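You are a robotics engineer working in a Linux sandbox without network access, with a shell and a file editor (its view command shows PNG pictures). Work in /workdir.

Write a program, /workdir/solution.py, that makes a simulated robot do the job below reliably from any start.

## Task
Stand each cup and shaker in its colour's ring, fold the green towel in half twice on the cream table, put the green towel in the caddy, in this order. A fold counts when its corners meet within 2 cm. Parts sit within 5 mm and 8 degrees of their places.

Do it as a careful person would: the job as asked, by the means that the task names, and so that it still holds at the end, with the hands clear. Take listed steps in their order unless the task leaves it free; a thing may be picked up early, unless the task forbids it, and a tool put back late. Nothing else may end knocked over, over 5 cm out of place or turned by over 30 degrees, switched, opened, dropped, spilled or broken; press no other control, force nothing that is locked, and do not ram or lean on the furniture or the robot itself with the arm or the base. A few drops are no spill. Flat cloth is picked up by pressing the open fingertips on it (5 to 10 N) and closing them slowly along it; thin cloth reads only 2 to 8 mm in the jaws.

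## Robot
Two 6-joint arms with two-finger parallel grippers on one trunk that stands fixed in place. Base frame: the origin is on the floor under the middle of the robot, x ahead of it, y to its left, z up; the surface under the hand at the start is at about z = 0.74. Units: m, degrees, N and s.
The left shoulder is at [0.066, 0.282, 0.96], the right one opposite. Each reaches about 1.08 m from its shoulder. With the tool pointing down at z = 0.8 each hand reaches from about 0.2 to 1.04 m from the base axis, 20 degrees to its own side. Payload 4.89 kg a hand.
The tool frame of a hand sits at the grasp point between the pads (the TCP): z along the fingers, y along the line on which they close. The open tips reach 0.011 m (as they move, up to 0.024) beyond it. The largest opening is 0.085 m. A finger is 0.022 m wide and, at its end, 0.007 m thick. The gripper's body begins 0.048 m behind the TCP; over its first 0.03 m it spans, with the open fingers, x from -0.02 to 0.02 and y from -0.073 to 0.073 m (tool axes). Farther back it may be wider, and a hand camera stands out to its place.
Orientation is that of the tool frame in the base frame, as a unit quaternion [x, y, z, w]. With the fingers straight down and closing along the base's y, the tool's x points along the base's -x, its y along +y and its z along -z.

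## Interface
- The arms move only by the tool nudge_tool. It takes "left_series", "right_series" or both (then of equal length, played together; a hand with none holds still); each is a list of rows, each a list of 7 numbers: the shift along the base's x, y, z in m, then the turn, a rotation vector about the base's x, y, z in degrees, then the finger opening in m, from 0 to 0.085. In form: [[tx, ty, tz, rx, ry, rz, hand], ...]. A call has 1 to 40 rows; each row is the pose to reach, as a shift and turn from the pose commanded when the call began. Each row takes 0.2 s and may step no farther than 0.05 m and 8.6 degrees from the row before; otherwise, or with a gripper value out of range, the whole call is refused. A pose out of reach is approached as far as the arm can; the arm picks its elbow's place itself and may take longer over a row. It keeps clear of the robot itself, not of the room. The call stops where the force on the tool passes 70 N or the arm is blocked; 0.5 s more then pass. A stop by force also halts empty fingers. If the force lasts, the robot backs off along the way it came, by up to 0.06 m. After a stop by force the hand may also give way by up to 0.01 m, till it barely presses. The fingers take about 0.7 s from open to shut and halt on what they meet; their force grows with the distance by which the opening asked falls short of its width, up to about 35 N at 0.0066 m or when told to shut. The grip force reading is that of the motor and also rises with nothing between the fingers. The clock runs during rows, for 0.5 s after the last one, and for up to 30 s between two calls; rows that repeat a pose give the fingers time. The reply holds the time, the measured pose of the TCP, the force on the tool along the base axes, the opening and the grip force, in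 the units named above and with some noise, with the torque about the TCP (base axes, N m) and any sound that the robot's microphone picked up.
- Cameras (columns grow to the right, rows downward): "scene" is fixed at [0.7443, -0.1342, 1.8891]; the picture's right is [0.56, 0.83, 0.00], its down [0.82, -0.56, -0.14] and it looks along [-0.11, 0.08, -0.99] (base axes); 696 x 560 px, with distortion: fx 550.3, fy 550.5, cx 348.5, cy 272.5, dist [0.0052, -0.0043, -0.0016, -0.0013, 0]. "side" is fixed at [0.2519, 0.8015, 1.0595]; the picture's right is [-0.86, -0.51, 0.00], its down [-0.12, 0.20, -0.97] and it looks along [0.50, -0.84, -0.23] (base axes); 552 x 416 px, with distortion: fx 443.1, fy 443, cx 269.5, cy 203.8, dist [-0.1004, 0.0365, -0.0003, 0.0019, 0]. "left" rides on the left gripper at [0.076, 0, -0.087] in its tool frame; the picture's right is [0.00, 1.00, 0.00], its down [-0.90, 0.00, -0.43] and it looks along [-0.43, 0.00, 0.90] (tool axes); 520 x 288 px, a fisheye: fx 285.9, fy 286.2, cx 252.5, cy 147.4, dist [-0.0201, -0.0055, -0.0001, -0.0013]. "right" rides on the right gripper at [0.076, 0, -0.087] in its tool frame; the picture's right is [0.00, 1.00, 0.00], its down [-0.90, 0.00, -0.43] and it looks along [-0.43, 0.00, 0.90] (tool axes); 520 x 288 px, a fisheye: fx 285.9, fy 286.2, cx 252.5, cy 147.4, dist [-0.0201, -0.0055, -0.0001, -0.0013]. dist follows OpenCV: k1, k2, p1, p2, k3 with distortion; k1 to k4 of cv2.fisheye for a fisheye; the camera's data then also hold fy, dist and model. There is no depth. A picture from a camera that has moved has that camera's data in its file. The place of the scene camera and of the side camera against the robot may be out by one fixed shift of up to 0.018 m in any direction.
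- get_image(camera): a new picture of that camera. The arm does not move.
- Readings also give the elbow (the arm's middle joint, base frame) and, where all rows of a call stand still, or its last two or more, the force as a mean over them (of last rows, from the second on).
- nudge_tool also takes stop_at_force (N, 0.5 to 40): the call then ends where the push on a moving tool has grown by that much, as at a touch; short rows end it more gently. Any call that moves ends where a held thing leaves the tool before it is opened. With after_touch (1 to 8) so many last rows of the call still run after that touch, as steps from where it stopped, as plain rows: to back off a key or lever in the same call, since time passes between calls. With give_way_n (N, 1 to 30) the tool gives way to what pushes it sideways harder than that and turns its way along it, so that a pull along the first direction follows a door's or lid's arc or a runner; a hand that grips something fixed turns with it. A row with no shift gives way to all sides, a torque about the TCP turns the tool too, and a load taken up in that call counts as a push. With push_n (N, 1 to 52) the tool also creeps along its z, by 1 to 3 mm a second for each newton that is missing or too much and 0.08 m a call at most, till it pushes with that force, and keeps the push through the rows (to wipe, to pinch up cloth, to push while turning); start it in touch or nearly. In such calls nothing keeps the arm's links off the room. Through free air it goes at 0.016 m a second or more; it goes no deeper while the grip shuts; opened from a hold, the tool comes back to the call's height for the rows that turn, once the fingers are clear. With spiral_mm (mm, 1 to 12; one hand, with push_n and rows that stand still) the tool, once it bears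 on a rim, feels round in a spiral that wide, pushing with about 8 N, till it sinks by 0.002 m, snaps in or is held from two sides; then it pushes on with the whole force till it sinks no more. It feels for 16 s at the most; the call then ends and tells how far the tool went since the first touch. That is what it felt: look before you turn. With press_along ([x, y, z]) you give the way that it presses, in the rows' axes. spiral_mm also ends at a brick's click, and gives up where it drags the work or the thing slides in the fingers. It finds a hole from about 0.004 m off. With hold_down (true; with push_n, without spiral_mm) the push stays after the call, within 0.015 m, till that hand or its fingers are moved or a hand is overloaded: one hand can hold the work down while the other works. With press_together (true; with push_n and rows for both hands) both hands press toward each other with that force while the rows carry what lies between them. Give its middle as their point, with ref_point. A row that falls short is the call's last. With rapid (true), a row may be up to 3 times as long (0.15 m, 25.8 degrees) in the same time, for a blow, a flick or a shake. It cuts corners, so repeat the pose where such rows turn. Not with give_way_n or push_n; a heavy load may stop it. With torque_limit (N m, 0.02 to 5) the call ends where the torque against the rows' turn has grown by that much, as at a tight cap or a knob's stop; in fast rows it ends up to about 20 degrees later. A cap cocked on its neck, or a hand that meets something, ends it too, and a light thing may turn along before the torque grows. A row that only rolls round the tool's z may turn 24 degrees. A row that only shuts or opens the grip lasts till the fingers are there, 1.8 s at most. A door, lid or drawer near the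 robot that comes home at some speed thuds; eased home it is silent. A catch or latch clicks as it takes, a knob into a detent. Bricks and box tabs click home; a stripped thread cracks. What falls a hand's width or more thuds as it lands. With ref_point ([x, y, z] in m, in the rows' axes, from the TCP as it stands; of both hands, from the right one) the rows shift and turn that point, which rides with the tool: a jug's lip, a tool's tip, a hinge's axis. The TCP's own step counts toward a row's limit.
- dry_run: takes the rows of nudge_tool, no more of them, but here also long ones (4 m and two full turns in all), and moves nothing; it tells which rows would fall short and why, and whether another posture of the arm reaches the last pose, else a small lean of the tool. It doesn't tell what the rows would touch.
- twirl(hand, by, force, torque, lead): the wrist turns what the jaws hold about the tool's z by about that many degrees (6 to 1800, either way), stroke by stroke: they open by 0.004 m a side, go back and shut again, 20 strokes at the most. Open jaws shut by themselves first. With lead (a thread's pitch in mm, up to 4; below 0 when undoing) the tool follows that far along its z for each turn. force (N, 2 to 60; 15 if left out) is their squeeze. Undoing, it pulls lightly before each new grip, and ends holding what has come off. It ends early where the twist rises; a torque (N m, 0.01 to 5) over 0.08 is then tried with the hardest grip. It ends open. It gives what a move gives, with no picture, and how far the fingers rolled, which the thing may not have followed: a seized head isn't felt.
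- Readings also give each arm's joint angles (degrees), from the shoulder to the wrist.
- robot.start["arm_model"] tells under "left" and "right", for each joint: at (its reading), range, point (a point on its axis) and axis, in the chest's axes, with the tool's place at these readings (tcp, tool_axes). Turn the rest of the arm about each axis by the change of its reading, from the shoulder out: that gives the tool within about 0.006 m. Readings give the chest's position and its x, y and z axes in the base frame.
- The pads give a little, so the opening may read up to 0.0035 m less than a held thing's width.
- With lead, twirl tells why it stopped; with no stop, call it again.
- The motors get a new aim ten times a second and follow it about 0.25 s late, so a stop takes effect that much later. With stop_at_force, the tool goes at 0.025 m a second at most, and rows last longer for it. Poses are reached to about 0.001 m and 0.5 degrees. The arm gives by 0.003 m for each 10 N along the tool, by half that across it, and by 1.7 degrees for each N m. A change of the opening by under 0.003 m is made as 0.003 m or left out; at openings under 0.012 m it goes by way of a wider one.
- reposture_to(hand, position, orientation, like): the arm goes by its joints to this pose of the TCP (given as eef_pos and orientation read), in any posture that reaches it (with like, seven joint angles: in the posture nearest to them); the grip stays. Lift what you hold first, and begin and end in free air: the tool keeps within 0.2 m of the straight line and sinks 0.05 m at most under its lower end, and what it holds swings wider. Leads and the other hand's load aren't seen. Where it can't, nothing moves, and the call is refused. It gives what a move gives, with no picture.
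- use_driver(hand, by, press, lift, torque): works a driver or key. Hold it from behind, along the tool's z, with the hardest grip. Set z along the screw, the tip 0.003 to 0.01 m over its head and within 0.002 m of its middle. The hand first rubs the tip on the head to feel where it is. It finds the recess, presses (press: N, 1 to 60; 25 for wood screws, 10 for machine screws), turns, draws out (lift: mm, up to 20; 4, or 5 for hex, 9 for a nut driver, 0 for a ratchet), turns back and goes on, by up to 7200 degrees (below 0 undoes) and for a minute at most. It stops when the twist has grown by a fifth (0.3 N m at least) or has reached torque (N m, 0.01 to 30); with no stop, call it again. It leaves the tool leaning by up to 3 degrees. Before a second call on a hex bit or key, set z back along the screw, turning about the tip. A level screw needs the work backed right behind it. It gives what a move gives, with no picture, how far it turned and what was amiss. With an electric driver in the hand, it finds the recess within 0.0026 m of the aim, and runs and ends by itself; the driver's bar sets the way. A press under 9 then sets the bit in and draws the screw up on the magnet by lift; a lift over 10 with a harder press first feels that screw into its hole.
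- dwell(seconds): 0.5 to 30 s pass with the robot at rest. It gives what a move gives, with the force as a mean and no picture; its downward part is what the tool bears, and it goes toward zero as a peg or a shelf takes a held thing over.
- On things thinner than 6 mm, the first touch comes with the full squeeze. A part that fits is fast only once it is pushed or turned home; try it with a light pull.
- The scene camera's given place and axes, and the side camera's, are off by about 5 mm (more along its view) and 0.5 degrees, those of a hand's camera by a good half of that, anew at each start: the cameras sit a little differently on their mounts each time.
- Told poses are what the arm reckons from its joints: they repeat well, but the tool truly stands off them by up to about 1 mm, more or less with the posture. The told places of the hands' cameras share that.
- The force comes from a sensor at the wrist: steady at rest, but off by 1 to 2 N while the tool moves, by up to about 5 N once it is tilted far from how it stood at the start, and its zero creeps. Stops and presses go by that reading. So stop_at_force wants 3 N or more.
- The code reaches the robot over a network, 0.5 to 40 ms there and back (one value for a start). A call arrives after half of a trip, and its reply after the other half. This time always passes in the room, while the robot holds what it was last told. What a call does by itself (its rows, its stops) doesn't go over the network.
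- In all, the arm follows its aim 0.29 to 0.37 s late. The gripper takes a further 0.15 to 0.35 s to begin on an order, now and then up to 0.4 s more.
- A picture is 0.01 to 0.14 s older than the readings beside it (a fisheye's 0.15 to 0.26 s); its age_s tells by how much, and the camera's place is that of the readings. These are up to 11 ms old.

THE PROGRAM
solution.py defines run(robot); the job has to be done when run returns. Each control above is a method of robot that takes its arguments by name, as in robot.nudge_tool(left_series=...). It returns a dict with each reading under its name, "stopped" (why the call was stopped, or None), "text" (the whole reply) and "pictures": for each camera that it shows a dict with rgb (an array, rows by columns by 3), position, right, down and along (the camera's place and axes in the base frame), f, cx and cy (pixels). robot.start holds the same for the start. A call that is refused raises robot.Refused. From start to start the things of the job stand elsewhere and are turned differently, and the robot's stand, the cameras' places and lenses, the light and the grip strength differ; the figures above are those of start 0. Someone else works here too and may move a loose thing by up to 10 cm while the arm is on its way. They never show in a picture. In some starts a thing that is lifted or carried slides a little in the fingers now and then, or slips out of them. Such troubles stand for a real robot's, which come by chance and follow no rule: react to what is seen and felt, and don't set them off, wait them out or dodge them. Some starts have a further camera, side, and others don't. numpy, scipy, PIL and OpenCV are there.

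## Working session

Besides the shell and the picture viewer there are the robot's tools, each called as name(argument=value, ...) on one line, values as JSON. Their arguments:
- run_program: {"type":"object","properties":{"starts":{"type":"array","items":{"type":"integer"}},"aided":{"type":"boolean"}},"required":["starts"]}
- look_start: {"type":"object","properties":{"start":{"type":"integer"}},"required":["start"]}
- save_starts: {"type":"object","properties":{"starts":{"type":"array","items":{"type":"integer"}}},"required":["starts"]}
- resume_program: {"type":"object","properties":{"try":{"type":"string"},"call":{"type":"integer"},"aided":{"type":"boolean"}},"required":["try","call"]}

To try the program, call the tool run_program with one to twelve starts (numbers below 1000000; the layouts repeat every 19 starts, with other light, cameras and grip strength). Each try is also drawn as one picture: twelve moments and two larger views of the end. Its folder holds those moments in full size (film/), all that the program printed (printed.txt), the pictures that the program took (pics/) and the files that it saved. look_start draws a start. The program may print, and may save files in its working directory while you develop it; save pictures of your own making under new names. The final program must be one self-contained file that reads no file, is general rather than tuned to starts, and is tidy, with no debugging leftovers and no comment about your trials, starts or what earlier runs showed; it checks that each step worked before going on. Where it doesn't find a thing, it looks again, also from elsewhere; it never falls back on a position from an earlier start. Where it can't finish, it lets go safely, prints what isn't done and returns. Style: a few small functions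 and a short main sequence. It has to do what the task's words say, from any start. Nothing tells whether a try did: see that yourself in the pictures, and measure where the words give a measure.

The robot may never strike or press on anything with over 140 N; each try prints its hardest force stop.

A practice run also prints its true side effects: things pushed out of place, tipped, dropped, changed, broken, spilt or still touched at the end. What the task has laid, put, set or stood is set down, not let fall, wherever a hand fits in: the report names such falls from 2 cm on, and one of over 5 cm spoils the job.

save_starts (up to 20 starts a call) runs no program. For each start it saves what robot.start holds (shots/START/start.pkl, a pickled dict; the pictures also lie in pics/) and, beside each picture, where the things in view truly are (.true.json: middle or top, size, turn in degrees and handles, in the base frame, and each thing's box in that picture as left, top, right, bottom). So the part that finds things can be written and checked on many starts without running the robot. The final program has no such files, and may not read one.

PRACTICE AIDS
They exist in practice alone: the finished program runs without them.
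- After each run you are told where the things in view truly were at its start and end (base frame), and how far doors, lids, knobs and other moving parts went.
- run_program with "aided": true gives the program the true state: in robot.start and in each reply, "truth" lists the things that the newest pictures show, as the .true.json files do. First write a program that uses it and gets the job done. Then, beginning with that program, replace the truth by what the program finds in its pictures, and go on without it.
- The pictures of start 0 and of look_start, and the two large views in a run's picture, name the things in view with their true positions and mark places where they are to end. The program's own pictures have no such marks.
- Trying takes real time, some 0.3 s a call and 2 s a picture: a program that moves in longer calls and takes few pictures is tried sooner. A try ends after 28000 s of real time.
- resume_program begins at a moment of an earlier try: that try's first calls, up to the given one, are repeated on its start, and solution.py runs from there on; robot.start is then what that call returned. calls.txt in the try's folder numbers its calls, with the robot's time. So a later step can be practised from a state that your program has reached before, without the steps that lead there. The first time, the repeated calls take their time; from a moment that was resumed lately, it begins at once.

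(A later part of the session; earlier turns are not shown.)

View /workdir/v/o.png

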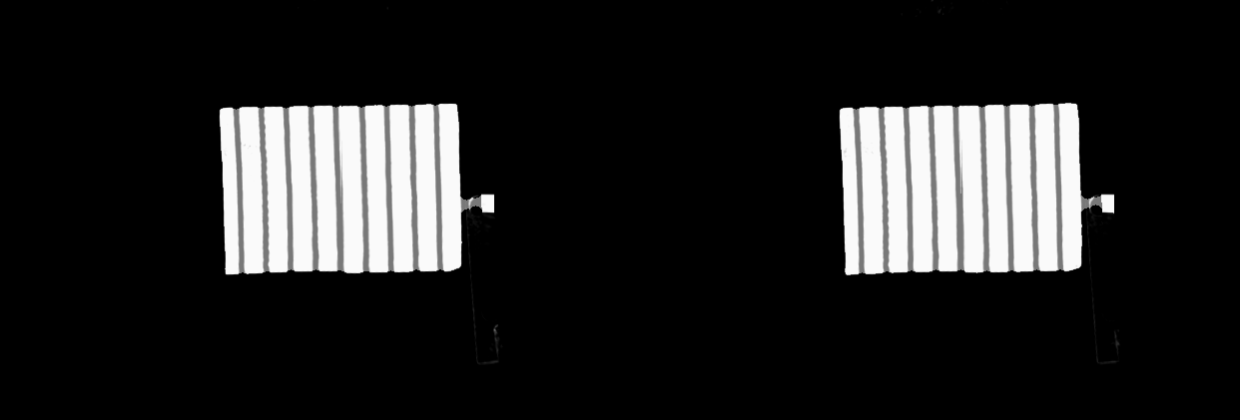

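```bash
cd /workdir; ls; ls src; wc -l src/*.py; cat build.sh; nproc; free -g
```

```text
build.sh
calib011.pkl
claim
head.py
hook0.py
hook9.py
hookp.py
hookt.py
lib.py
mont.py
pics
runs
shots
shots.py
solution.py
src
start0
starts.py
sumlog.py
t_cad.py
t_col.py
t_crop.py
t_dbg.py
t_dims.py
t_dims2.py
t_edge.py
t_fake.py
t_find.py
t_fing.py
t_flat.py
t_hue.py
t_m.py
t_o.py
t_pin.py
t_plan.py
t_ring.py
t_s9.py
t_start.py
t_stripe.py
t_table.py
t_tail.py
t_trail.py
t_v9.py
truth.txt
tu.py
tw.py
v
caddy.py
cloth.py
core.py
dev.py
exp1.py
exp2.py
exp3.py
exp4.py
exp5.py
exp6.py
exp7.py
exp8.py
exp9.py
handle.py
move.py
p1.py
p2.py
p3.py
pieces.py
plan.py
res.py
room.py
towel.py
vision.py
    67 src/caddy.py
   113 src/cloth.py
   241 src/core.py
    58 src/dev.py
    46 src/exp1.py
    60 src/exp2.py
   100 src/exp3.py
    44 src/exp4.py
    41 src/exp5.py
    41 src/exp6.py
    60 src/exp7.py
    40 src/exp8.py
    64 src/exp9.py
   216 src/handle.py
    43 src/move.py
    18 src/p1.py
    15 src/p2.py
    20 src/p3.py
   199 src/pieces.py
    31 src/plan.py
    23 src/res.py
   143 src/room.py
   283 src/towel.py
   240 src/vision.py
  2206 total
#!/bin/bash
cd /workdir; F=""; for f in "$@"; do F="$F src/$f.py"; done; cat $F > solution.py; python3 -c "import ast;ast.parse(open('solution.py').read())" && date
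2
               total        used        free      shared  buff/cache   available
Mem:               3           0           3           0           0           3
Swap:              0           0           0
```

```bash
cd /workdir; cat src/cloth.py src/towel.py
```

```text
# ---------------------------------------------------------------- seeing the towel

LONG, SHORT = 0.472, 0.328
DIAGONAL = np.hypot(LONG, SHORT)


def filled(green):
    return cv2.morphologyEx(green.astype(np.uint8), cv2.MORPH_CLOSE, disc(6))


class Outline:
    """The towel's shape on the table, as all the views together leave it."""

    def __init__(self, views, table):
        self.grid = grid = Grid(table, TABLE_HALF + 0.02, 0.002)
        clear, like = (np.array([grid.view(v.picture, image(v), TABLE_Z + 0.002) for v in views])
                       for image in (lambda v: v.clear, lambda v: v.likeness("towel")))
        hidden = clear < 0.99
        nearest = np.argmin([norm(grid.xy - v.picture["position"][:2]) for v in views] + 9 * hidden, axis=0)
        self.green = np.take_along_axis(like * ~hidden, nearest[None], axis=0)[0]
        patches = filled(self.green > 0.5)
        for green, unknown in zip(like, hidden):
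            patches &= cv2.dilate(filled((green > 0.3) | unknown), disc(2))
        contours = cv2.findContours(patches, cv2.RETR_EXTERNAL, cv2.CHAIN_APPROX_NONE)[0]
        if not contours or max(map(cv2.contourArea, contours)) * grid.cell ** 2 < 0.002:
            raise Mishap("the towel is not in view")
        contour = max(contours, key=cv2.contourArea)
        self.mask = cv2.drawContours(np.zeros_like(patches), [contour], -1, 1, -1)
        self.rim = grid.xy[contour[:, 0, 1], contour[:, 0, 0]]
        self.points = grid.xy[self.mask > 0]
        self.area = len(self.points) * grid.cell ** 2
        self.centre = self.points.mean(axis=0)

    def inward(self, tip):
        return unit(self.points[norm(self.points - tip) < 0.045].mean(axis=0) - tip)

    def grip_at(self, tip):
        """Where, and with which yaw, to pinch that tip of the outline."""
        return tip + 0.024 * self.inward(tip), bearing(self.inward(tip))

    def squareness(self, tip):
        """Up to 1, how much that tip looks like a corner of the towel that lies flat and free."""
        around = Grid((0, 0), 0.04, 0.002).xy.reshape(-1, 2)
        around = around[norm(around) < 0.04]
        inside = unit(around) @ self.inward(tip) > np.sqrt(0.5)
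        spots = tip + around - 0.003 * self.inward(tip)
        return np.where(inside, self.grid.read(self.green, spots), -self.grid.read(self.mask, spots)).sum() / inside.sum()

    def tips(self):
        """The points that stick out, those most like a free corner first."""
        tips = np.unique(self.rim[np.argmax(heading(np.arange(0, 360, 10)) @ self.rim.T, axis=1)], axis=0)
        return sorted(tips, key=lambda tip: -self.squareness(tip) - 2 * norm(tip - self.centre))

    def long_edge(self):
        """The long edge that lies most freely on top, which the stripes meet squarely: its score and both its ends."""
        gx, gy = np.gradient(cv2.GaussianBlur(self.green, (0, 0), 1.0)) * cv2.erode(self.mask, disc(3))
        field = np.dstack([gx * gx - gy * gy, 2 * gx * gy, gx * gx + gy * gy])
        tips = np.array(self.tips())
        a, b = (tips[i] for i in np.nonzero(abs(norm(tips[:, None] - tips) - LONG + 0.03) < 0.06))
        if not len(a):
            return 0.0, None, None
        lines = a[:, None] + np.linspace(0.05, 0.95, 216)[:, None] * (b - a)[:, None]

        def crossing(offsets):
            band = lines[:, :, None] + offsets[:, None] * across(unit(b - a))[:, None, None]
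            sums = self.grid.read(field, band).reshape(len(a), 9, -1, 3).mean(axis=2)
            return dot(sums[..., :2], heading(2 * bearing(b - a))[:, None]) / (sums[..., 2] + 0.002)

        scores = (crossing(np.linspace(0.004, 0.03, 8)) - np.maximum(crossing(np.linspace(-0.03, -0.012, 6)), 0)).mean(axis=1)
        scores += 0.15 * np.array([self.squareness(p) + self.squareness(q) for p, q in zip(a, b)]) - abs(norm(b - a) - LONG)
        best = np.argmax(scores)
        return scores[best], a[best], b[best]

    def corners(self):
        """Where its four straight sides meet, counterclockwise and starting with a longer side."""
        box = cv2.boxPoints(cv2.minAreaRect(self.rim.astype(np.float32))).astype(float)
        box = np.roll(box, int(norm(box[1] - box[0]) < norm(box[2] - box[1])), axis=0)
        normals, levels = [], []
        for a, b in zip(box, np.roll(box, -1, axis=0)):
            along, inside = (self.rim - a) @ unit(b - a), (self.rim - a) @ across(unit(b - a))
            side = self.rim[(inside < 0.05) & (abs(along - norm(b - a) / 2) < 0.38 * norm(b - a))]
            line = cv2.fitLine(1000 * (side if len(side) > 9 else np.array([a, b])), cv2.DIST_L1, 0, 0.01, 0.01).ravel()
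            normals.append(across(line[:2]))
            levels.append(normals[-1] @ line[2:] / 1000)
        return np.array([np.linalg.lstsq([normals[i - 1], normals[i]], [levels[i - 1], levels[i]])[0] for i in range(4)], float)

    def flaws(self, long, short):
        """How much is missing at each corner, and by how much each side differs from that of such a rectangle."""
        corners = self.corners()
        return cKDTree(self.points).query(corners)[0], norm(np.roll(corners, -1, axis=0) - corners) - (long, short, long, short)

    def stripe_near(self, xy, inward):
        """The middle of the stripe that runs inward from near that point."""
        offsets = np.arange(-0.02, 0.0201, 0.001)
        band = xy + offsets[:, None, None] * across(inward) + np.linspace(-0.008, 0.016, 13)[:, None] * inward
        pale = ndimage.gaussian_filter1d(1 - self.grid.read(self.green, band).mean(axis=1), 3)
        return xy + offsets[np.argmax(pale)] * across(inward)

    def halving_points(self, inset, striped):
        """The two points, that far inside its long sides, between which it folds in half."""
        corners = self.corners()
        ends = (corners[[0, 2]] + corners[[1, 3]]) / 2
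        inward = unit(ends[1] - ends[0])
        ends += np.outer((inset, -inset), inward)
        if not striped:
            return ends
        offsets = self.rim - ends.mean(axis=0)
        middle_rim = (offsets @ across(inward))[abs(offsets @ inward) < 0.07]
        middle = ends.mean(axis=0) + across(inward) * np.mean([np.median(middle_rim[side * middle_rim > 0]) for side in (1, -1)])
        beside = middle - self.stripe_near(middle, inward)
        return np.array([self.stripe_near(ends[0], inward), self.stripe_near(ends[1], -inward)]) + beside


# ---------------------------------------------------------------- holding the towel

PRESS = 7.0


@dataclass(frozen=True)
class Pinch:
    """Where the fingers meet on the cloth; they close across the yaw."""
    xy: np.ndarray
    yaw: float
    opening: float = 0.05

    def pose(self, height):
        return pose(self.xy, TABLE_Z + tip_reach(self.opening) + height, self.yaw, self.opening)

    def suited(self, hand, turn=0.0):
        """The same pinch with the wrist turned so that it has room for that turn to come."""
        return replace(self, yaw=self.yaw + 180 * np.round((facing(hand, self.xy) - turn / 2 - self.yaw) / 180))

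    def possible(self, room, hand):
        floor = 0.012 if room.in_caddy(self.xy) else 0.006
        return risk(hand, self.pose(floor)[None], room.table, room.clouds())[0] < 3


def holding(room):
    return [h for h in HANDS if room.at[h][6] == 0 and room.width(h) > 0.0005]


def press(room, pinches):
    """Lowers the open fingertips until each hand presses on the cloth with about PRESS."""
    room.move({h: [p.pose(0.045)] for h, p in pinches.items()}, hold=2)
    free = {h: room.force(h)[2] for h in pinches}
    room.move({h: [p.pose(0.001)] for h, p in pinches.items()}, step=0.005, stop_at_force=5)
    for _ in range(12):
        excess = {h: room.force(h)[2] - free[h] - PRESS for h in pinches}
        if max(map(abs, excess.values())) < 1.8:
            return
        room.move({h: [raised(room.at[h], 0.0003 * e)] for h, e in excess.items()})


def pinch(room, pinches):
    """Presses the open fingertips on the towel and closes them slowly along it, for each of {hand: Pinch}."""
    if not all(p.possible(room, h) for h, p in pinches.items()):
        raise Mishap("the towel lies where it cannot be pinched")
    room.park(*(h for h in HANDS if h not in pinches and h not in holding(room) and len(holding(room)) == 0))
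    if room.move({h: [opened(over(room.at[h]), p.opening), p.pose(0.14)] for h, p in pinches.items()}):
        raise Mishap("the arms were stopped on their way")
    for _ in range(3):
        press(room, pinches)
        widths = {h: np.linspace(p.opening, 0, 6) for h, p in pinches.items()}
        rises = {h: tip_reach((w[1:] + w[:-1]) / 2) - tip_reach(w[0]) for h, w in widths.items()}
        room.move({h: [opened(raised(room.at[h], z), w) for z, w in zip(rises[h], widths[h][1:])] for h in pinches})
        room.move({h: [raised(room.at[h], 0.015)] for h in pinches}, step=0.02)
        pinches = {h: replace(p, opening=min(p.opening + 0.015, FULL_OPEN)) for h, p in pinches.items() if h not in holding(room)}
        if not pinches:
            return
    raise Mishap("the towel was not caught")


def carry(room, *stages, **options):
    """Moves through the stages, each {hand: pose}, and checks that the towel stays in the fingers."""
    held = holding(room)
    for stage in stages:
        for _ in range(2):
            stop = room.move({h: [eased(h, q, room.table)] for h, q in stage.items()}, **options)
            if holding(room) != held:
                raise Mishap("the towel slipped")
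            if "left the tool" not in (stop or ""):
                break


def release(room, hands, z=0.775):
    """Sets down what these hands hold of the towel and draws them back along the fingers."""
    room.move({h: [raised(room.at[h], min(z - room.at[h][2], 0))] for h in hands}, step=0.02, stop_at_force=8)
    room.grip(hands, 0.02)
    room.move({h: [shifted(room.at[h], rotation(room.at[h]).apply([0, 0, -0.05])), raised(room.at[h], 0.12)] for h in hands})


def between(room):
    return room.at["left"][:2] - room.at["right"][:2]


def abreast(way):
    """The bearing from the right hand to the left when they stand in a line across that way."""
    return (way + 90) % 180


def share_out(grips, way):
    """Gives two pinches to the hands, with the wrists ready to turn them abreast of that way."""
    right, left = sorted(grips, key=lambda grip: grip.xy @ heading(abreast(way)))
    turn = wrap(abreast(way) - bearing(left.xy - right.xy))
    return {"left": left.suited("left", turn), "right": right.suited("right", turn)}


def pair(room, centre, z, way=180.0, span=None, lean=0.0):
    """Both hands about that centre, abreast of that way, turned with their line and leaning that way."""
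    turn = wrap(abreast(way) - bearing(between(room)))
    half = heading(abreast(way)) * (span or norm(between(room))) / 2
    return {h: pose(centre + SIDE[h] * half, z, room.at[h][5] + turn, 0, lean * heading(way)) for h in HANDS}


def stretch(room, most, z, slack):
    """Draws the hands apart until the towel is taut, and eases it by slack; tells how far apart they came."""
    centre = work_spot(room) - (0.09, 0)
    carry(room, pair(room, centre, z, span=norm(between(room)) - 0.015))
    carry(room, pair(room, centre, z, span=most), step=0.003, stop_at_force=4)
    span = norm(between(room))
    carry(room, pair(room, centre, z, span=span - slack))
    return span


def shake(room, way, stroke):
    held = {h: room.at[h] for h in holding(room)}
    room.move({h: [shifted(q, by * heading(way)) for by in (stroke, 0) * 3] for h, q in held.items()},
              step=0.13, hold=3, rapid=True)
    if holding(room) != list(held):
        raise Mishap("the towel slipped")


def lay(room, depth, centre, way, lean=0.0, stroke=0.0):
    """Hangs the towel between the hands, shakes it, trails it that way onto the table about that centre and lets go."""
    def stage(back, z, lean=0.0):
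        return pair(room, centre + (depth / 2 - back) * heading(way), z, way, lean=lean)

    top = TABLE_Z + depth + 0.07
    carry(room, {h: raised(room.at[h], max(top - 0.06 - room.at[h][2], 0)) for h in HANDS}, stage(depth + 0.06, top))
    if stroke:
        shake(room, way, stroke)
    carry(room, stage(depth - 0.02, top - 0.08), stage(0.07, 0.82, lean), stage(0, 0.775, lean), step=0.035)
    release(room, HANDS)


# ---------------------------------------------------------------- spreading the towel

def work_spot(room):
    return np.array([max(room.table[0] - 0.15, 0.48), room.table[1] + 0.045])


def free_place(room, depth, width, ways, wish=None):
    """Where, and which of these ways, to lay a rectangle of cloth so that it is clear of the other things."""
    wish = work_spot(room) if wish is None else wish
    centres = Grid(wish, 0.12, 0.01).xy.reshape(-1, 2)
    points = Grid((0, 0), 0.5, 0.1).xy.reshape(-1, 2) * (depth, width)
    clearance = room.clearance()
    merit = [np.minimum(room.grid.read(clearance, centres[:, None] + turned(points, way), -0.1).min(axis=1), 0.035)
             - 0.1 * norm(centres - wish) - 0.0005 * abs(way - ways[0]) for way in ways]
    way, centre = np.unravel_index(np.argmax(merit), np.shape(merit))
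    return centres[centre], ways[way]


def look_at_towel(room, xy, hands=HANDS):
    xy = np.clip(xy, (0.33, room.table[1] - 0.2), room.table + (0.2, 0.35))
    room.move({h: [over(room.at[h]), eased(h, pose(xy + (0, SIDE[h] * 0.17), 1.06, -90 * SIDE[h]), room.table)] for h in hands})
    views = room.look(*hands)
    room.note_flat_things(views)
    return Outline(views, room.table)


def find_towel(room):
    return look_at_towel(room, Outline(room.overview(), room.table).centre)


def pinch_a_tip(room, outline):
    """Pinches the likeliest corner that a hand can get at, or else any part of the towel."""
    inner = outline.points[np.argsort(norm(outline.points - outline.centre))[::200]]
    for xy, yaw in [outline.grip_at(tip) for tip in outline.tips()] + [(xy, 0.0) for xy in inner]:
        for hand in sorted(HANDS, key=lambda h: norm(shoulder(h)[:2] - xy)):
            grip = Pinch(xy, yaw, 0.062).suited(hand)
            if grip.possible(room, hand):
                return pinch(room, {hand: grip})
    raise Failed("the towel is out of reach")


def take_tail(room, hand):
    """Hangs the towel from this hand, trails it over the table and pinches its far tip with the other."""
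    side, other = SIDE[hand], OTHER[hand]
    x, y = max(room.table[0] - 0.22, 0.39), room.table[1] + 0.045 + 0.03 * side

    def stage(along, z):
        return {hand: pose((x, y + side * along), z, -90 * side, 0)}

    room.go(other, over(room.at[other]), eased(other, pose((x, y - side * 0.4), 1.0, 90 * side), room.table))
    q = room.at[hand]
    carry(room, {hand: pose(q, 1.12, q[5], 0)}, stage(0.0, 1.25), stage(-0.16, 1.35))
    carry(room, stage(-0.08, 1.27), stage(0.2, 0.98), stage(0.36, 0.86), step=0.04)
    outline = look_at_towel(room, (x, y), [other])
    xy, yaw = outline.grip_at(outline.rim[np.argmax(norm(outline.rim - room.at[hand][:2]))])
    pinch(room, {other: Pinch(xy, yaw, 0.062).suited(other)})


def lay_by_diagonal(room):
    """From one hand's hold on the towel, gets two opposite corners and lays it down doubled between them."""
    hand = holding(room)[0]
    for last in (False, False, False, True):
        take_tail(room, hand)
        if stretch(room, DIAGONAL, 0.87, 0.015) > DIAGONAL - 0.075 or last:
            break
        release(room, [hand], 0.8)
        hand = OTHER[hand]
    centre = free_place(room, 0.27, 0.42, [180])[0]
    lay(room, 0.27, centre, 180, stroke=0.12)
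    return centre


def corner_pinches(a, b):
    """Pinches for both ends of a long edge that has the cloth on its left."""
    along = unit(b - a)
    inwards = [unit(across(along) + along), unit(across(along) - along)]
    return share_out([Pinch(corner + CORNER_INSET * d, bearing(d)) for corner, d in zip((a, b), inwards)], 180)


CORNER_INSET = 0.015


def lay_by_edge(room, pinches):
    """Lifts the towel by the corners of a long edge and lays it out flat."""
    pinch(room, pinches)
    carry(room, {h: raised(room.at[h], 0.2) for h in HANDS})
    stretch(room, LONG - 0.01, 1.05, 0.004)
    centre, way = free_place(room, SHORT, LONG, [180, 190, 170, 200, 160, 210, 150])
    lay(room, SHORT - 0.015, centre, way, stroke=0.12)
    return centre


def spread(room, outline, by_edge):
    """One step toward a flat towel; returns where it lies then."""
    score, a, b = outline.long_edge()
    if by_edge and score > 0.6:
        pinches = corner_pinches(a, b)
        if all(p.possible(room, h) for h, p in pinches.items()):
            return lay_by_edge(room, pinches)
    pinch_a_tip(room, outline)
    return lay_by_diagonal(room)


# ---------------------------------------------------------------- folding the towel and putting it away

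SIZES = ((LONG, SHORT), (SHORT, LONG / 2), (LONG / 2, SHORT / 2))
FOLD = [dict(way=135, opening=0.05, inset=0.018, stroke=0.0), dict(way=180, opening=0.06, inset=0.02, stroke=0.0)]
STOW = dict(opening=0.06, inset=0.02, hang=False, z=0.81)


def fold(room, outline, folds):
    """Lifts the towel by both ends of its halving line, so that it hangs doubled, and lays it down again."""
    how = FOLD[folds]
    a, b = outline.halving_points(how["inset"], striped=folds == 0)
    pinch(room, share_out([Pinch(a, bearing(b - a), how["opening"]), Pinch(b, bearing(a - b), how["opening"])], how["way"]))
    depth, width = SIZES[folds][0] / 2, SIZES[folds][1]
    wish = work_spot(room) - (0.05, 0) - folds * np.array([0.05, 0.04])
    centre = free_place(room, depth, width, [how["way"]], wish)[0]
    lay(room, depth - 0.01, centre, how["way"], 45, how["stroke"])
    return centre


def stow(room, outline):
    """Draws the folded towel by one corner over the caddy's wall into the compartment."""
    corners, half = outline.corners(), np.array(SIZES[2][::-1]) * (0.5, -0.5)
    way = room.caddy.yaw + bearing(half)
    lead = 2 * int((corners[2] - corners[0]) @ heading(way) > 0)
    inward = unit(unit(corners[lead + 1] - corners[lead]) + unit(corners[lead - 1] - corners[lead]))
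    turn = wrap(way - bearing(corners[lead] - corners[lead - 2]))
    grip = Pinch(corners[lead] + STOW["inset"] * inward, bearing(inward), STOW["opening"]).suited("right", turn)
    pinch(room, {"right": grip})
    end = room.caddy.world(COMPARTMENT + half) + (0.006 - STOW["inset"]) * heading(way)

    def stage(back, z):
        return {"right": pose(end - back * heading(way), z, grip.yaw + turn, 0)}

    if STOW["hang"]:
        carry(room, {"right": raised(room.at["right"], 0.28)}, stage(0.32, 1.08))
        carry(room, stage(0.25, 1.02), stage(0.06, 0.83), stage(0, 0.785), step=0.03)
    else:
        carry(room, stage(0.37, STOW["z"]), stage(0.12, STOW["z"]), stage(0, 0.785), step=0.02)
    release(room, ["right"], 0.785)


def is_shaped(outline, folds, tolerance):
    """Whether the outline is the rectangle that the towel makes when folded that often."""
    gaps, errors = outline.flaws(*SIZES[folds])
    return gaps.max() < tolerance and -2 * tolerance < errors.min() and errors.max() < 1.5 * tolerance \
        and abs(outline.area / np.prod(SIZES[folds]) - 1.02) < 5 * tolerance + 0.03 * folds
```

```bash
cd /workdir; cat src/core.py src/move.py src/room.py src/plan.py
```

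```text
"""Stands the cups and shakers in their rings, folds the towel twice and lays it in the caddy."""
from collections import Counter
from copy import copy
from dataclasses import dataclass, replace

import cv2
import numpy as np
from scipy import ndimage
from scipy.optimize import linear_sum_assignment
from scipy.spatial import cKDTree
from scipy.spatial.transform import Rotation as Rot

HANDS = ("left", "right")
SIDE = {"left": 1.0, "right": -1.0}
OTHER = {"left": "right", "right": "left"}
UP = np.array([0.0, 0.0, 1.0])
TABLE_Z = 0.74
TABLE_HALF = np.array([0.4, 0.6])
FULL_OPEN = 0.085


class Failed(Exception):
    """A step did not work and cannot be repaired."""


class Mishap(Exception):
    """A step did not work and can be begun again."""


def norm(v):
    return np.linalg.norm(v, axis=-1)


def unit(v):
    v = np.asarray(v, float)
    return v / np.maximum(norm(v), 1e-12)[..., None]


def dot(a, b):
    return (a * b).sum(axis=-1)


def heading(degrees):
    return np.stack([np.cos(np.radians(degrees)), np.sin(np.radians(degrees))], axis=-1)


def bearing(v):
    return np.degrees(np.arctan2(np.asarray(v)[..., 1], np.asarray(v)[..., 0]))


def wrap(degrees, period=360.0):
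    return (degrees + period / 2) % period - period / 2


def across(v):
    return np.stack([-v[..., 1], v[..., 0]], axis=-1)


def turned(xy, degrees):
    xy, (c, s) = np.asarray(xy, float), heading(degrees)
    return c * xy + s * across(xy)


def at_height(xy, z):
    xy = np.asarray(xy, float)[..., :2]
    return np.concatenate([xy, np.broadcast_to(z, xy.shape[:-1])[..., None]], axis=-1)


# ---------------------------------------------------------------- arms
# A pose is [x, y, z, lean_x, lean_y, yaw, opening]: the tool hangs straight down, is turned by
# yaw about the vertical, and then its wrist leans toward (lean_x, lean_y) by that many degrees.

DOWN = Rot.from_quat([0, 1, 0, 0])


def pose(xy, z, yaw=0.0, opening=FULL_OPEN, lean=(0.0, 0.0)):
    return np.array([xy[0], xy[1], z, lean[0], lean[1], yaw, opening], float)


def leaning(lean):
    return Rot.from_rotvec(at_height(across(lean), 0.0), degrees=True)


def rotation(q):
    return leaning(q[..., 3:5]) * Rot.from_rotvec(q[..., 5:6] * UP, degrees=True) * DOWN


def pose_of(position, turn, opening, near_yaw=0.0):
    back = -turn.apply(UP)
    lean = unit(back[..., :2]) * np.degrees(np.arccos(np.clip(back[..., 2:], -1, 1)))
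    yaw = near_yaw + wrap(bearing((leaning(-lean) * turn).apply([-1, 0, 0])) - near_yaw)
    return np.concatenate([position, lean, np.stack(np.broadcast_arrays(yaw, opening), axis=-1)], axis=-1)


def shifted(q, by):
    q = q.copy()
    q[..., :np.shape(by)[-1]] += by
    return q


def raised(q, by):
    return shifted(q, np.multiply.outer(by, UP))


def opened(q, opening):
    q = q.copy()
    q[..., 6] = opening
    return q


def tip_reach(opening):
    """How far the fingertips stand beyond the TCP."""
    return np.sqrt(0.0575 ** 2 - (opening / 2 - 0.0055) ** 2) - 0.033


class Rig:
    """Moves both arms through lists of poses and keeps track of where they were sent."""

    def __init__(self, robot):
        self.robot = robot
        self.reply = robot.start
        self.at = {h: pose((0, 0), 0, opening=min(robot.start[h + "_width"], FULL_OPEN)) for h in HANDS}
        self.at = {h: self.measured(h) for h in HANDS}

    def measured(self, hand):
        turn = Rot.from_quat(self.reply[hand + "_orientation"])
        return pose_of(self.reply[hand + "_eef_pos"], turn, self.at[hand][6], self.at[hand][5])

    def width(self, hand):
        return self.reply[hand + "_width"]

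    def force(self, hand):
        return np.array(self.reply.get(hand + "_mean force", self.reply[hand + "_force"]))

    def move(self, paths, step=0.048, hold=0, **options):
        """Plays {hand: [poses]} together; returns why it ended early, or None."""
        hands = list(paths)
        last, rows = np.array([self.at[h] for h in hands]), []
        for i in range(max(len(path) for path in paths.values())):
            goal = np.array([paths[h][min(i, len(paths[h]) - 1)] for h in hands])
            d = goal - last
            n = max(norm(d[:, :3]).max() / step, np.hypot(norm(d[:, 3:5]), 1.3 * d[:, 5]).max() / 8.3, 1)
            n = int(np.ceil(n - 1e-6))
            rows += [last + d * k / n for k in range(1, n + 1)]
            last = goal
        rows += rows[-1:] * hold
        while rows:
            swing = [abs(row - rows[0])[:, 3:6].sum(axis=1).max() for row in rows[:40]]
            count = next((i for i, s in enumerate(swing) if s > 160), len(swing))
            stop = self.play(hands, np.array(rows[:count]), options)
            if stop:
                return stop
            rows = rows[count:]
        return None

    def play(self, hands, rows, options):
        series = {}
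        for i, h in enumerate(hands):
            turns = (rotation(rows[:, i]) * rotation(self.at[h]).inv()).as_rotvec(degrees=True)
            series[h + "_series"] = np.column_stack(
                [rows[:, i, :3] - self.at[h][:3], turns, np.clip(rows[:, i, 6], 0, FULL_OPEN)]).tolist()
        try:
            self.reply = self.robot.nudge_tool(**series, **options)
        except self.robot.Refused as refusal:
            return f"refused: {refusal}"
        stop = self.reply["stopped"]
        for i, h in enumerate(hands):
            self.at[h] = rows[np.argmin(norm(rows[:, i, :3] - self.reply[h + "_eef_pos"])) if stop else -1, i].copy()
            self.at[h][6] = rows[-1, i, 6]
            real = self.measured(h)
            off = norm(real[:3] - self.at[h][:3])
            if off > 0.008 or (rotation(real) * rotation(self.at[h]).inv()).magnitude() > 0.07:
                stop = stop or "fell short"
            if stop or (off > 0.0007 and norm(self.force(h)) < 3):
                self.at[h] = real
        return stop

    def go(self, hand, *path, **options):
        return self.move({hand: path}, **options)

    def grip(self, hands, opening):
        self.move({h: [opened(self.at[h], opening)] for h in hands})

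    def pictures(self, *cameras):
        self.reply = self.robot.dwell(seconds=0.5)
        return [self.robot.get_image(camera=camera)["pictures"][camera] for camera in cameras]


def hand_spheres(opening):
    """Spheres (x, y, z, radius in the tool frame) that enclose fingers, palm, camera and wrist."""
    half, tip = opening / 2, tip_reach(opening)
    finger = [(x, half + r, tip - back, r) for x in (-0.007, 0.007)
              for back, r in ((0.004, 0.004), (0.016, 0.005), (0.03, 0.007))]
    finger += [(0, half + 0.013, tip - 0.046, 0.015), (0, 0.03 + 0.55 * half, -0.068, 0.021)]
    body = [(0, 0, -0.09, 0.04), (0, 0, -0.14, 0.042), (0, 0, -0.19, 0.046), (0, 0, -0.255, 0.06),
            (0.082, 0, -0.1, 0.027), (0.05, 0, -0.12, 0.025)]
    return np.array(finger + [(x, -y, z, r) for x, y, z, r in finger] + body)


def shoulder(hand):
    return np.array([0.06, SIDE[hand] * 0.42, 0.96])


def arm_shape(hand, poses):
    """For each pose: the spheres of hand and wrist, their radii, the reach left and the last joint's angle."""
    axes = rotation(poses).as_matrix()
    wrist = poses[:, :3] - 0.242 * axes[:, :, 2]
    out = (wrist - shoulder(hand))[:, :2]
    swing = bearing(out) + SIDE[hand] * np.degrees(np.arcsin(np.minimum(0.134 / norm(out), 1)))
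    lateral = at_height(across(heading(swing)), 0.0)
    ahead = unit(np.cross(axes[:, :, 2], lateral))
    knee = wrist - 0.1 * ahead
    forearm = knee + SIDE[hand] * 0.127 * lateral
    local = hand_spheres(poses[0, 6])
    centres = np.concatenate([poses[:, None, :3] + np.einsum("nij,kj->nki", axes, local[:, :3]),
                              np.stack([knee, forearm, forearm + SIDE[hand] * 0.02 * lateral], axis=1)], axis=1)
    roll = np.degrees(np.arccos(np.clip(-dot(axes[:, :, 0], ahead), -1, 1)))
    return (centres, np.append(local[:, 3], [0.06, 0.06, 0.05]), 0.817 - norm(forearm - shoulder(hand)),
            np.maximum(roll, abs(poses[:, 5] - swing)))


IMPOSSIBLE = 10.0


def risk(hand, poses, table, clouds=()):
    """A cost for each pose: 0 with room to spare all round, IMPOSSIBLE or more where it cannot be taken."""
    centres, radii, reach, roll = arm_shape(hand, poses)
    x, y, z = np.moveaxis(centres - at_height(table, TABLE_Z), -1, 0)
    walls = (np.minimum(TABLE_HALF[0] - x, y + TABLE_HALF[1]) - radii).min(axis=1)
    floor = (z - radii - 0.08 * (y > TABLE_HALF[1])).min(axis=1)
    margins = [(walls - 0.005) / 0.06, floor / 0.004, (reach - 0.004) / 0.035, (0.655 - reach) / 0.025, (168 - roll) / 20]
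    for tree, wanted in clouds:
        margins.append((tree.query(centres, distance_upper_bound=0.1)[0] - radii).min(axis=1) / wanted)
    lack = np.clip(1 - np.array(margins), 0, 5)
    return (lack ** 2).sum(axis=0) + IMPOSSIBLE * (lack > 1).any(axis=0)


def facing(hand, xy):
    """The yaw at which the last joint of that arm is in the middle of its range."""
    out = np.asarray(xy)[..., :2] - shoulder(hand)[:2]
    return bearing(out) + SIDE[hand] * np.degrees(np.arcsin(np.minimum(0.134 / norm(out), 1)))


# ---------------------------------------------------------------- getting about

TRAVEL_Z = 0.905


def over(q):
    return raised(q, np.maximum(TRAVEL_Z - q[..., 2], 0))


def route(start, goal, table):
    """Up, away from the walls, across and down."""
    def inside(q):
        xy = np.minimum(np.maximum(q[:2], table + (-1, 0.19 - TABLE_HALF[1])), table + (TABLE_HALF[0] - 0.17, 1))
        return shifted(q, xy - q[:2])
    if abs(goal[5] - start[5]) < 10 and norm(goal[:2] - start[:2]) < 0.05:
        return [goal]
    return [over(start), inside(over(start)), inside(over(goal)), over(goal), goal]


LEANS = np.array([(0, 0)] + [tilt * heading(a) for tilt in range(5, 70, 5) for a in range(0, 360, 15)])


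def eased(hand, q, table, clouds=()):
    """The pose with as much more lean as the arm needs to reach it and to keep off the walls."""
    poses = np.tile(q, (len(LEANS), 1))
    poses[:, 3:5] += LEANS
    return poses[np.argmin(risk(hand, poses, table, clouds) + 0.012 * norm(LEANS) + IMPOSSIBLE * (norm(poses[:, 3:5]) > 66))]


def rest_pose(hand, table):
    return pose((0.42, table[1] + {"left": 0.48, "right": -0.32}[hand]), 1.0)


def view_pose(hand, target, distance, yaw, table):
    """A safe pose from which the hand's camera has the target in the clear part of its picture."""
    leans = [(0, 0)] + [tilt * heading(a) for tilt in (10, 20, 30, 40) for a in range(0, 360, 30)]
    poses = np.array([pose(target, 0, yaw, FULL_OPEN, lean) for lean in leans])
    poses[:, :3] = target + rotation(poses).apply([0.15 * distance - 0.01, 0, -distance])
    poses[:, 5] = facing(hand, target) + np.clip(wrap(yaw - facing(hand, target)), -145, 145)
    cost = risk(hand, poses, table) + 0.01 * norm(poses[:, 3:5])
    return poses[np.argmin(cost)] if cost.min() < IMPOSSIBLE else None


# ---------------------------------------------------------------- what is where

class Room(Rig):
    """The robot with its cameras calibrated, and what is known about the things on the table."""

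    def __init__(self, robot):
        super().__init__(robot)
        pictures = robot.start["pictures"]
        self.table = find_table(pictures["scene"])
        self.white = table_colours(pictures, self.table)
        self.mount = {h: find_mount([pictures[h]], [self.measured(h)]) for h in HANDS}
        self.grid = Grid(self.table, TABLE_HALF + 0.02, 0.005)
        self.board = self.towel = np.zeros(self.grid.xy.shape[:2], bool)
        self.caddy = self.rings = None
        self.loose, self.placed = {}, set()

    def look(self, *cameras):
        views = []
        for camera, picture in zip(cameras, self.pictures(*cameras)):
            hands = {h: opened(self.measured(h), min(self.width(h), FULL_OPEN)) for h in HANDS}
            if camera in HANDS:
                picture = mounted(picture, hands[camera], self.mount[camera])
            views.append(View(picture, self.white[camera], hands.values()))
        return views

    def travel(self, hand, goal):
        if self.go(hand, *route(self.at[hand], goal, self.table)):
            raise Mishap("the arm was stopped on its way")

    def park(self, *hands):
        rests = {h: rest_pose(h, self.table) for h in hands}
        paths = {h: route(self.at[h], q, self.table) for h, q in rests.items() if norm(self.at[h][:3] - q[:3]) > 0.01}
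        if paths:
            self.move(paths)

    def overview(self):
        self.park(*HANDS)
        views = self.look("scene")
        self.note_flat_things(views)
        return views

    def note_flat_things(self, views):
        """Keeps track of where the towel and the board lie."""
        seen = sum(self.grid.view(view.picture, view.clear, TABLE_Z) for view in views) > 0.99
        teal = overhead(self.grid, views, lambda view: view.likeness("board") * view.clear, TABLE_Z + 0.008) > 0.45
        self.towel = towel_mask(self.grid, views, TABLE_Z + 0.005)
        self.board = np.where(seen & ~self.towel, ndimage.binary_opening(teal, iterations=3), self.board)

    def seated(self, piece):
        """The piece standing in its ring."""
        return piece.resting(self.caddy.world(RINGS[self.rings[piece.name]]), UP, CADDY_FLOOR)

    def note(self, piece):
        self.forget(piece)
        if piece.tilt < 8 and norm((piece.centre - self.seated(piece).centre) * (1, 1, 0.5)) < 0.006:
            self.placed.add(piece.name)
        else:
            self.loose[piece.name] = piece

    def forget(self, piece):
        self.loose.pop(piece.name, None)
        self.placed.discard(piece.name)

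    def missing(self):
        return [piece for piece in PIECES if piece.name not in self.loose and piece.name not in self.placed]

    def others(self, piece=None):
        known = [*self.loose.values(), *(self.seated(p) for p in PIECES if p.name in self.placed)]
        return [other for other in known if piece is None or other.name != piece.name]

    def clouds(self, piece=None):
        """What a hand has to keep clear of while it handles that piece, and by how much."""
        others = [other.cloud() for other in self.others(piece)]
        return [(cKDTree(self.caddy.cloud()), 0.004)] + ([(cKDTree(np.vstack(others)), 0.012)] if others else [])

    def in_caddy(self, xy):
        return (abs(turned(xy - self.caddy.centre, -self.caddy.yaw)) < CADDY_HALF).all(axis=-1)

    def clearance(self, taken=False):
        """For each cell of the grid, how far it lies inside the free part of the table that the hands work well on."""
        xy = self.grid.xy
        reach = np.min([norm(xy - shoulder(h)[:2]) for h in HANDS], axis=0)
        taken = taken | self.board | self.in_caddy(xy) | (abs(xy - self.table) > TABLE_HALF).any(axis=-1) | (abs(reach - 0.61) > 0.31)
        return (ndimage.distance_transform_edt(~taken) - ndimage.distance_transform_edt(taken)) * self.grid.cell


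def look_around(room, spot, distance=0.28, yaws=(-90, 0, 90)):
    """Views of that spot from several sides, by the nearer hand."""
    hand = "left" if spot[1] > room.table[1] else "right"
    room.park(OTHER[hand])
    views = []
    for yaw in sorted(yaws, key=lambda yaw: yaw * np.sign(room.at[hand][5] + 1e-3), reverse=True):
        q = view_pose(hand, at_height(spot, TABLE_Z + 0.025), distance, yaw, room.table)
        if q is not None and not room.go(hand, *route(room.at[hand], q, room.table)):
            views += room.look(hand)
    return views


def locate_caddy(room):
    """Finds the caddy in the overview and measures it from near by."""
    for distance in (0.25, 0.3, 0.2):
        rough = find_caddy(room.overview(), Grid(room.table, TABLE_HALF, 0.004), np.arange(-180, 180, 6))
        views = look_around(room, rough.world(RINGS.mean(axis=0)), distance, [0])
        if views:
            room.caddy = find_caddy(views, Grid(rough.centre, 0.3, 0.004), rough.yaw + np.arange(-9, 10, 3))
            room.caddy, agreement = room.caddy.fitted([views[0].without([p.cloud() for p in room.others()])])
            if agreement > 0.6:
                room.rings = room.rings or room.caddy.ring_numbers(views[0])
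                return
    raise Failed("the caddy's rings were not found")


def search_spots(room, hint):
    """Where to look for missing pieces: near the hint, where the overview shows their colours, then everywhere."""
    if hint is not None:
        yield hint
    views = room.overview()
    area = ~room.towel & ~room.in_caddy(room.grid.xy) & (abs(room.grid.xy - room.table) < TABLE_HALF - 0.02).all(axis=-1)
    spots = [spot for p in room.missing() if p.colour in HUES for spot in likely_spots(p.colour, views, room.grid, area, 1)]
    if spots:
        yield from [np.median(spots, axis=0), *spots]
    yield from (room.table + (x, y) for y in (0.42, 0.14, -0.14, -0.42) for x in (-0.22, 0.0, 0.22))


def locate_pieces(room, hint):
    """Looks until it is known where every cup and shaker is."""
    visited = []
    for spot in search_spots(room, hint) if room.missing() else ():
        if any(norm(spot - other) < 0.06 for other in visited):
            continue
        visited.append(spot)
        views = look_around(room, spot)
        low, high = np.maximum(spot - 0.25, room.table - TABLE_HALF), np.minimum(spot + 0.25, room.table + TABLE_HALF)
        for piece in room.missing() if views else ():
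            score, found = find_piece(piece, views, Grid((low + high) / 2, (high - low) / 2, 0.005), room.others())
            if score > 0.25:
                room.note(found)
        if not room.missing():
            return
    if room.missing():
        raise Failed("not found: " + ", ".join(piece.name for piece in room.missing()))


# ---------------------------------------------------------------- planning grasps

PITCHES = np.arange(-120, 121, 7.5)
SPINS = np.arange(0, 360, 15)


def hover(q):
    """Where the hand waits before a grasp, with the piece in view."""
    return shifted(q, 0.085 * unit(UP - rotation(q).apply(UP)))


def grasps(hand, piece, slack, table, clouds, shunned=()):
    """For each pitch of the tool against the piece's axis: the best pose round that axis and its cost."""
    angles = np.stack(np.meshgrid(SPINS, PITCHES), axis=-1).reshape(-1, 2)
    turns = piece.frame() * Rot.from_euler("ZY", angles, degrees=True) * DOWN
    width = 2 * piece.radius
    spots = piece.centre + 0.009 * piece.axis - (tip_reach(width) - 0.008) * turns.apply(UP)
    poses = pose_of(spots, turns, min(width + slack, FULL_OPEN), facing(hand, piece.centre))
    cost = np.full(len(poses), 10 * IMPOSSIBLE)
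    fit = norm(poses[:, 3:5]) < 61
    q = poses[fit]
    stages = (q, opened(q, width), raised(q, 0.03), (q + hover(q)) / 2, hover(q), over(q), over(hover(q)))
    if fit.any():
        cost[fit] = np.max([risk(hand, stage, table, clouds) for stage in stages], axis=0)
        cost[fit] += (norm(q[:, 3:5]) / 110) ** 2 + (abs(q[:, 5] - facing(hand, piece.centre)) / 500) ** 2
    for failed in shunned:
        cost += 0.3 * (norm(poses[:, :3] - failed[:3]) < 0.02) * ((turns * rotation(failed).inv()).magnitude() < 0.5)
    best = np.arange(len(PITCHES)) * len(SPINS) + cost.reshape(len(PITCHES), -1).argmin(axis=1)
    return poses[best], cost[best]
```

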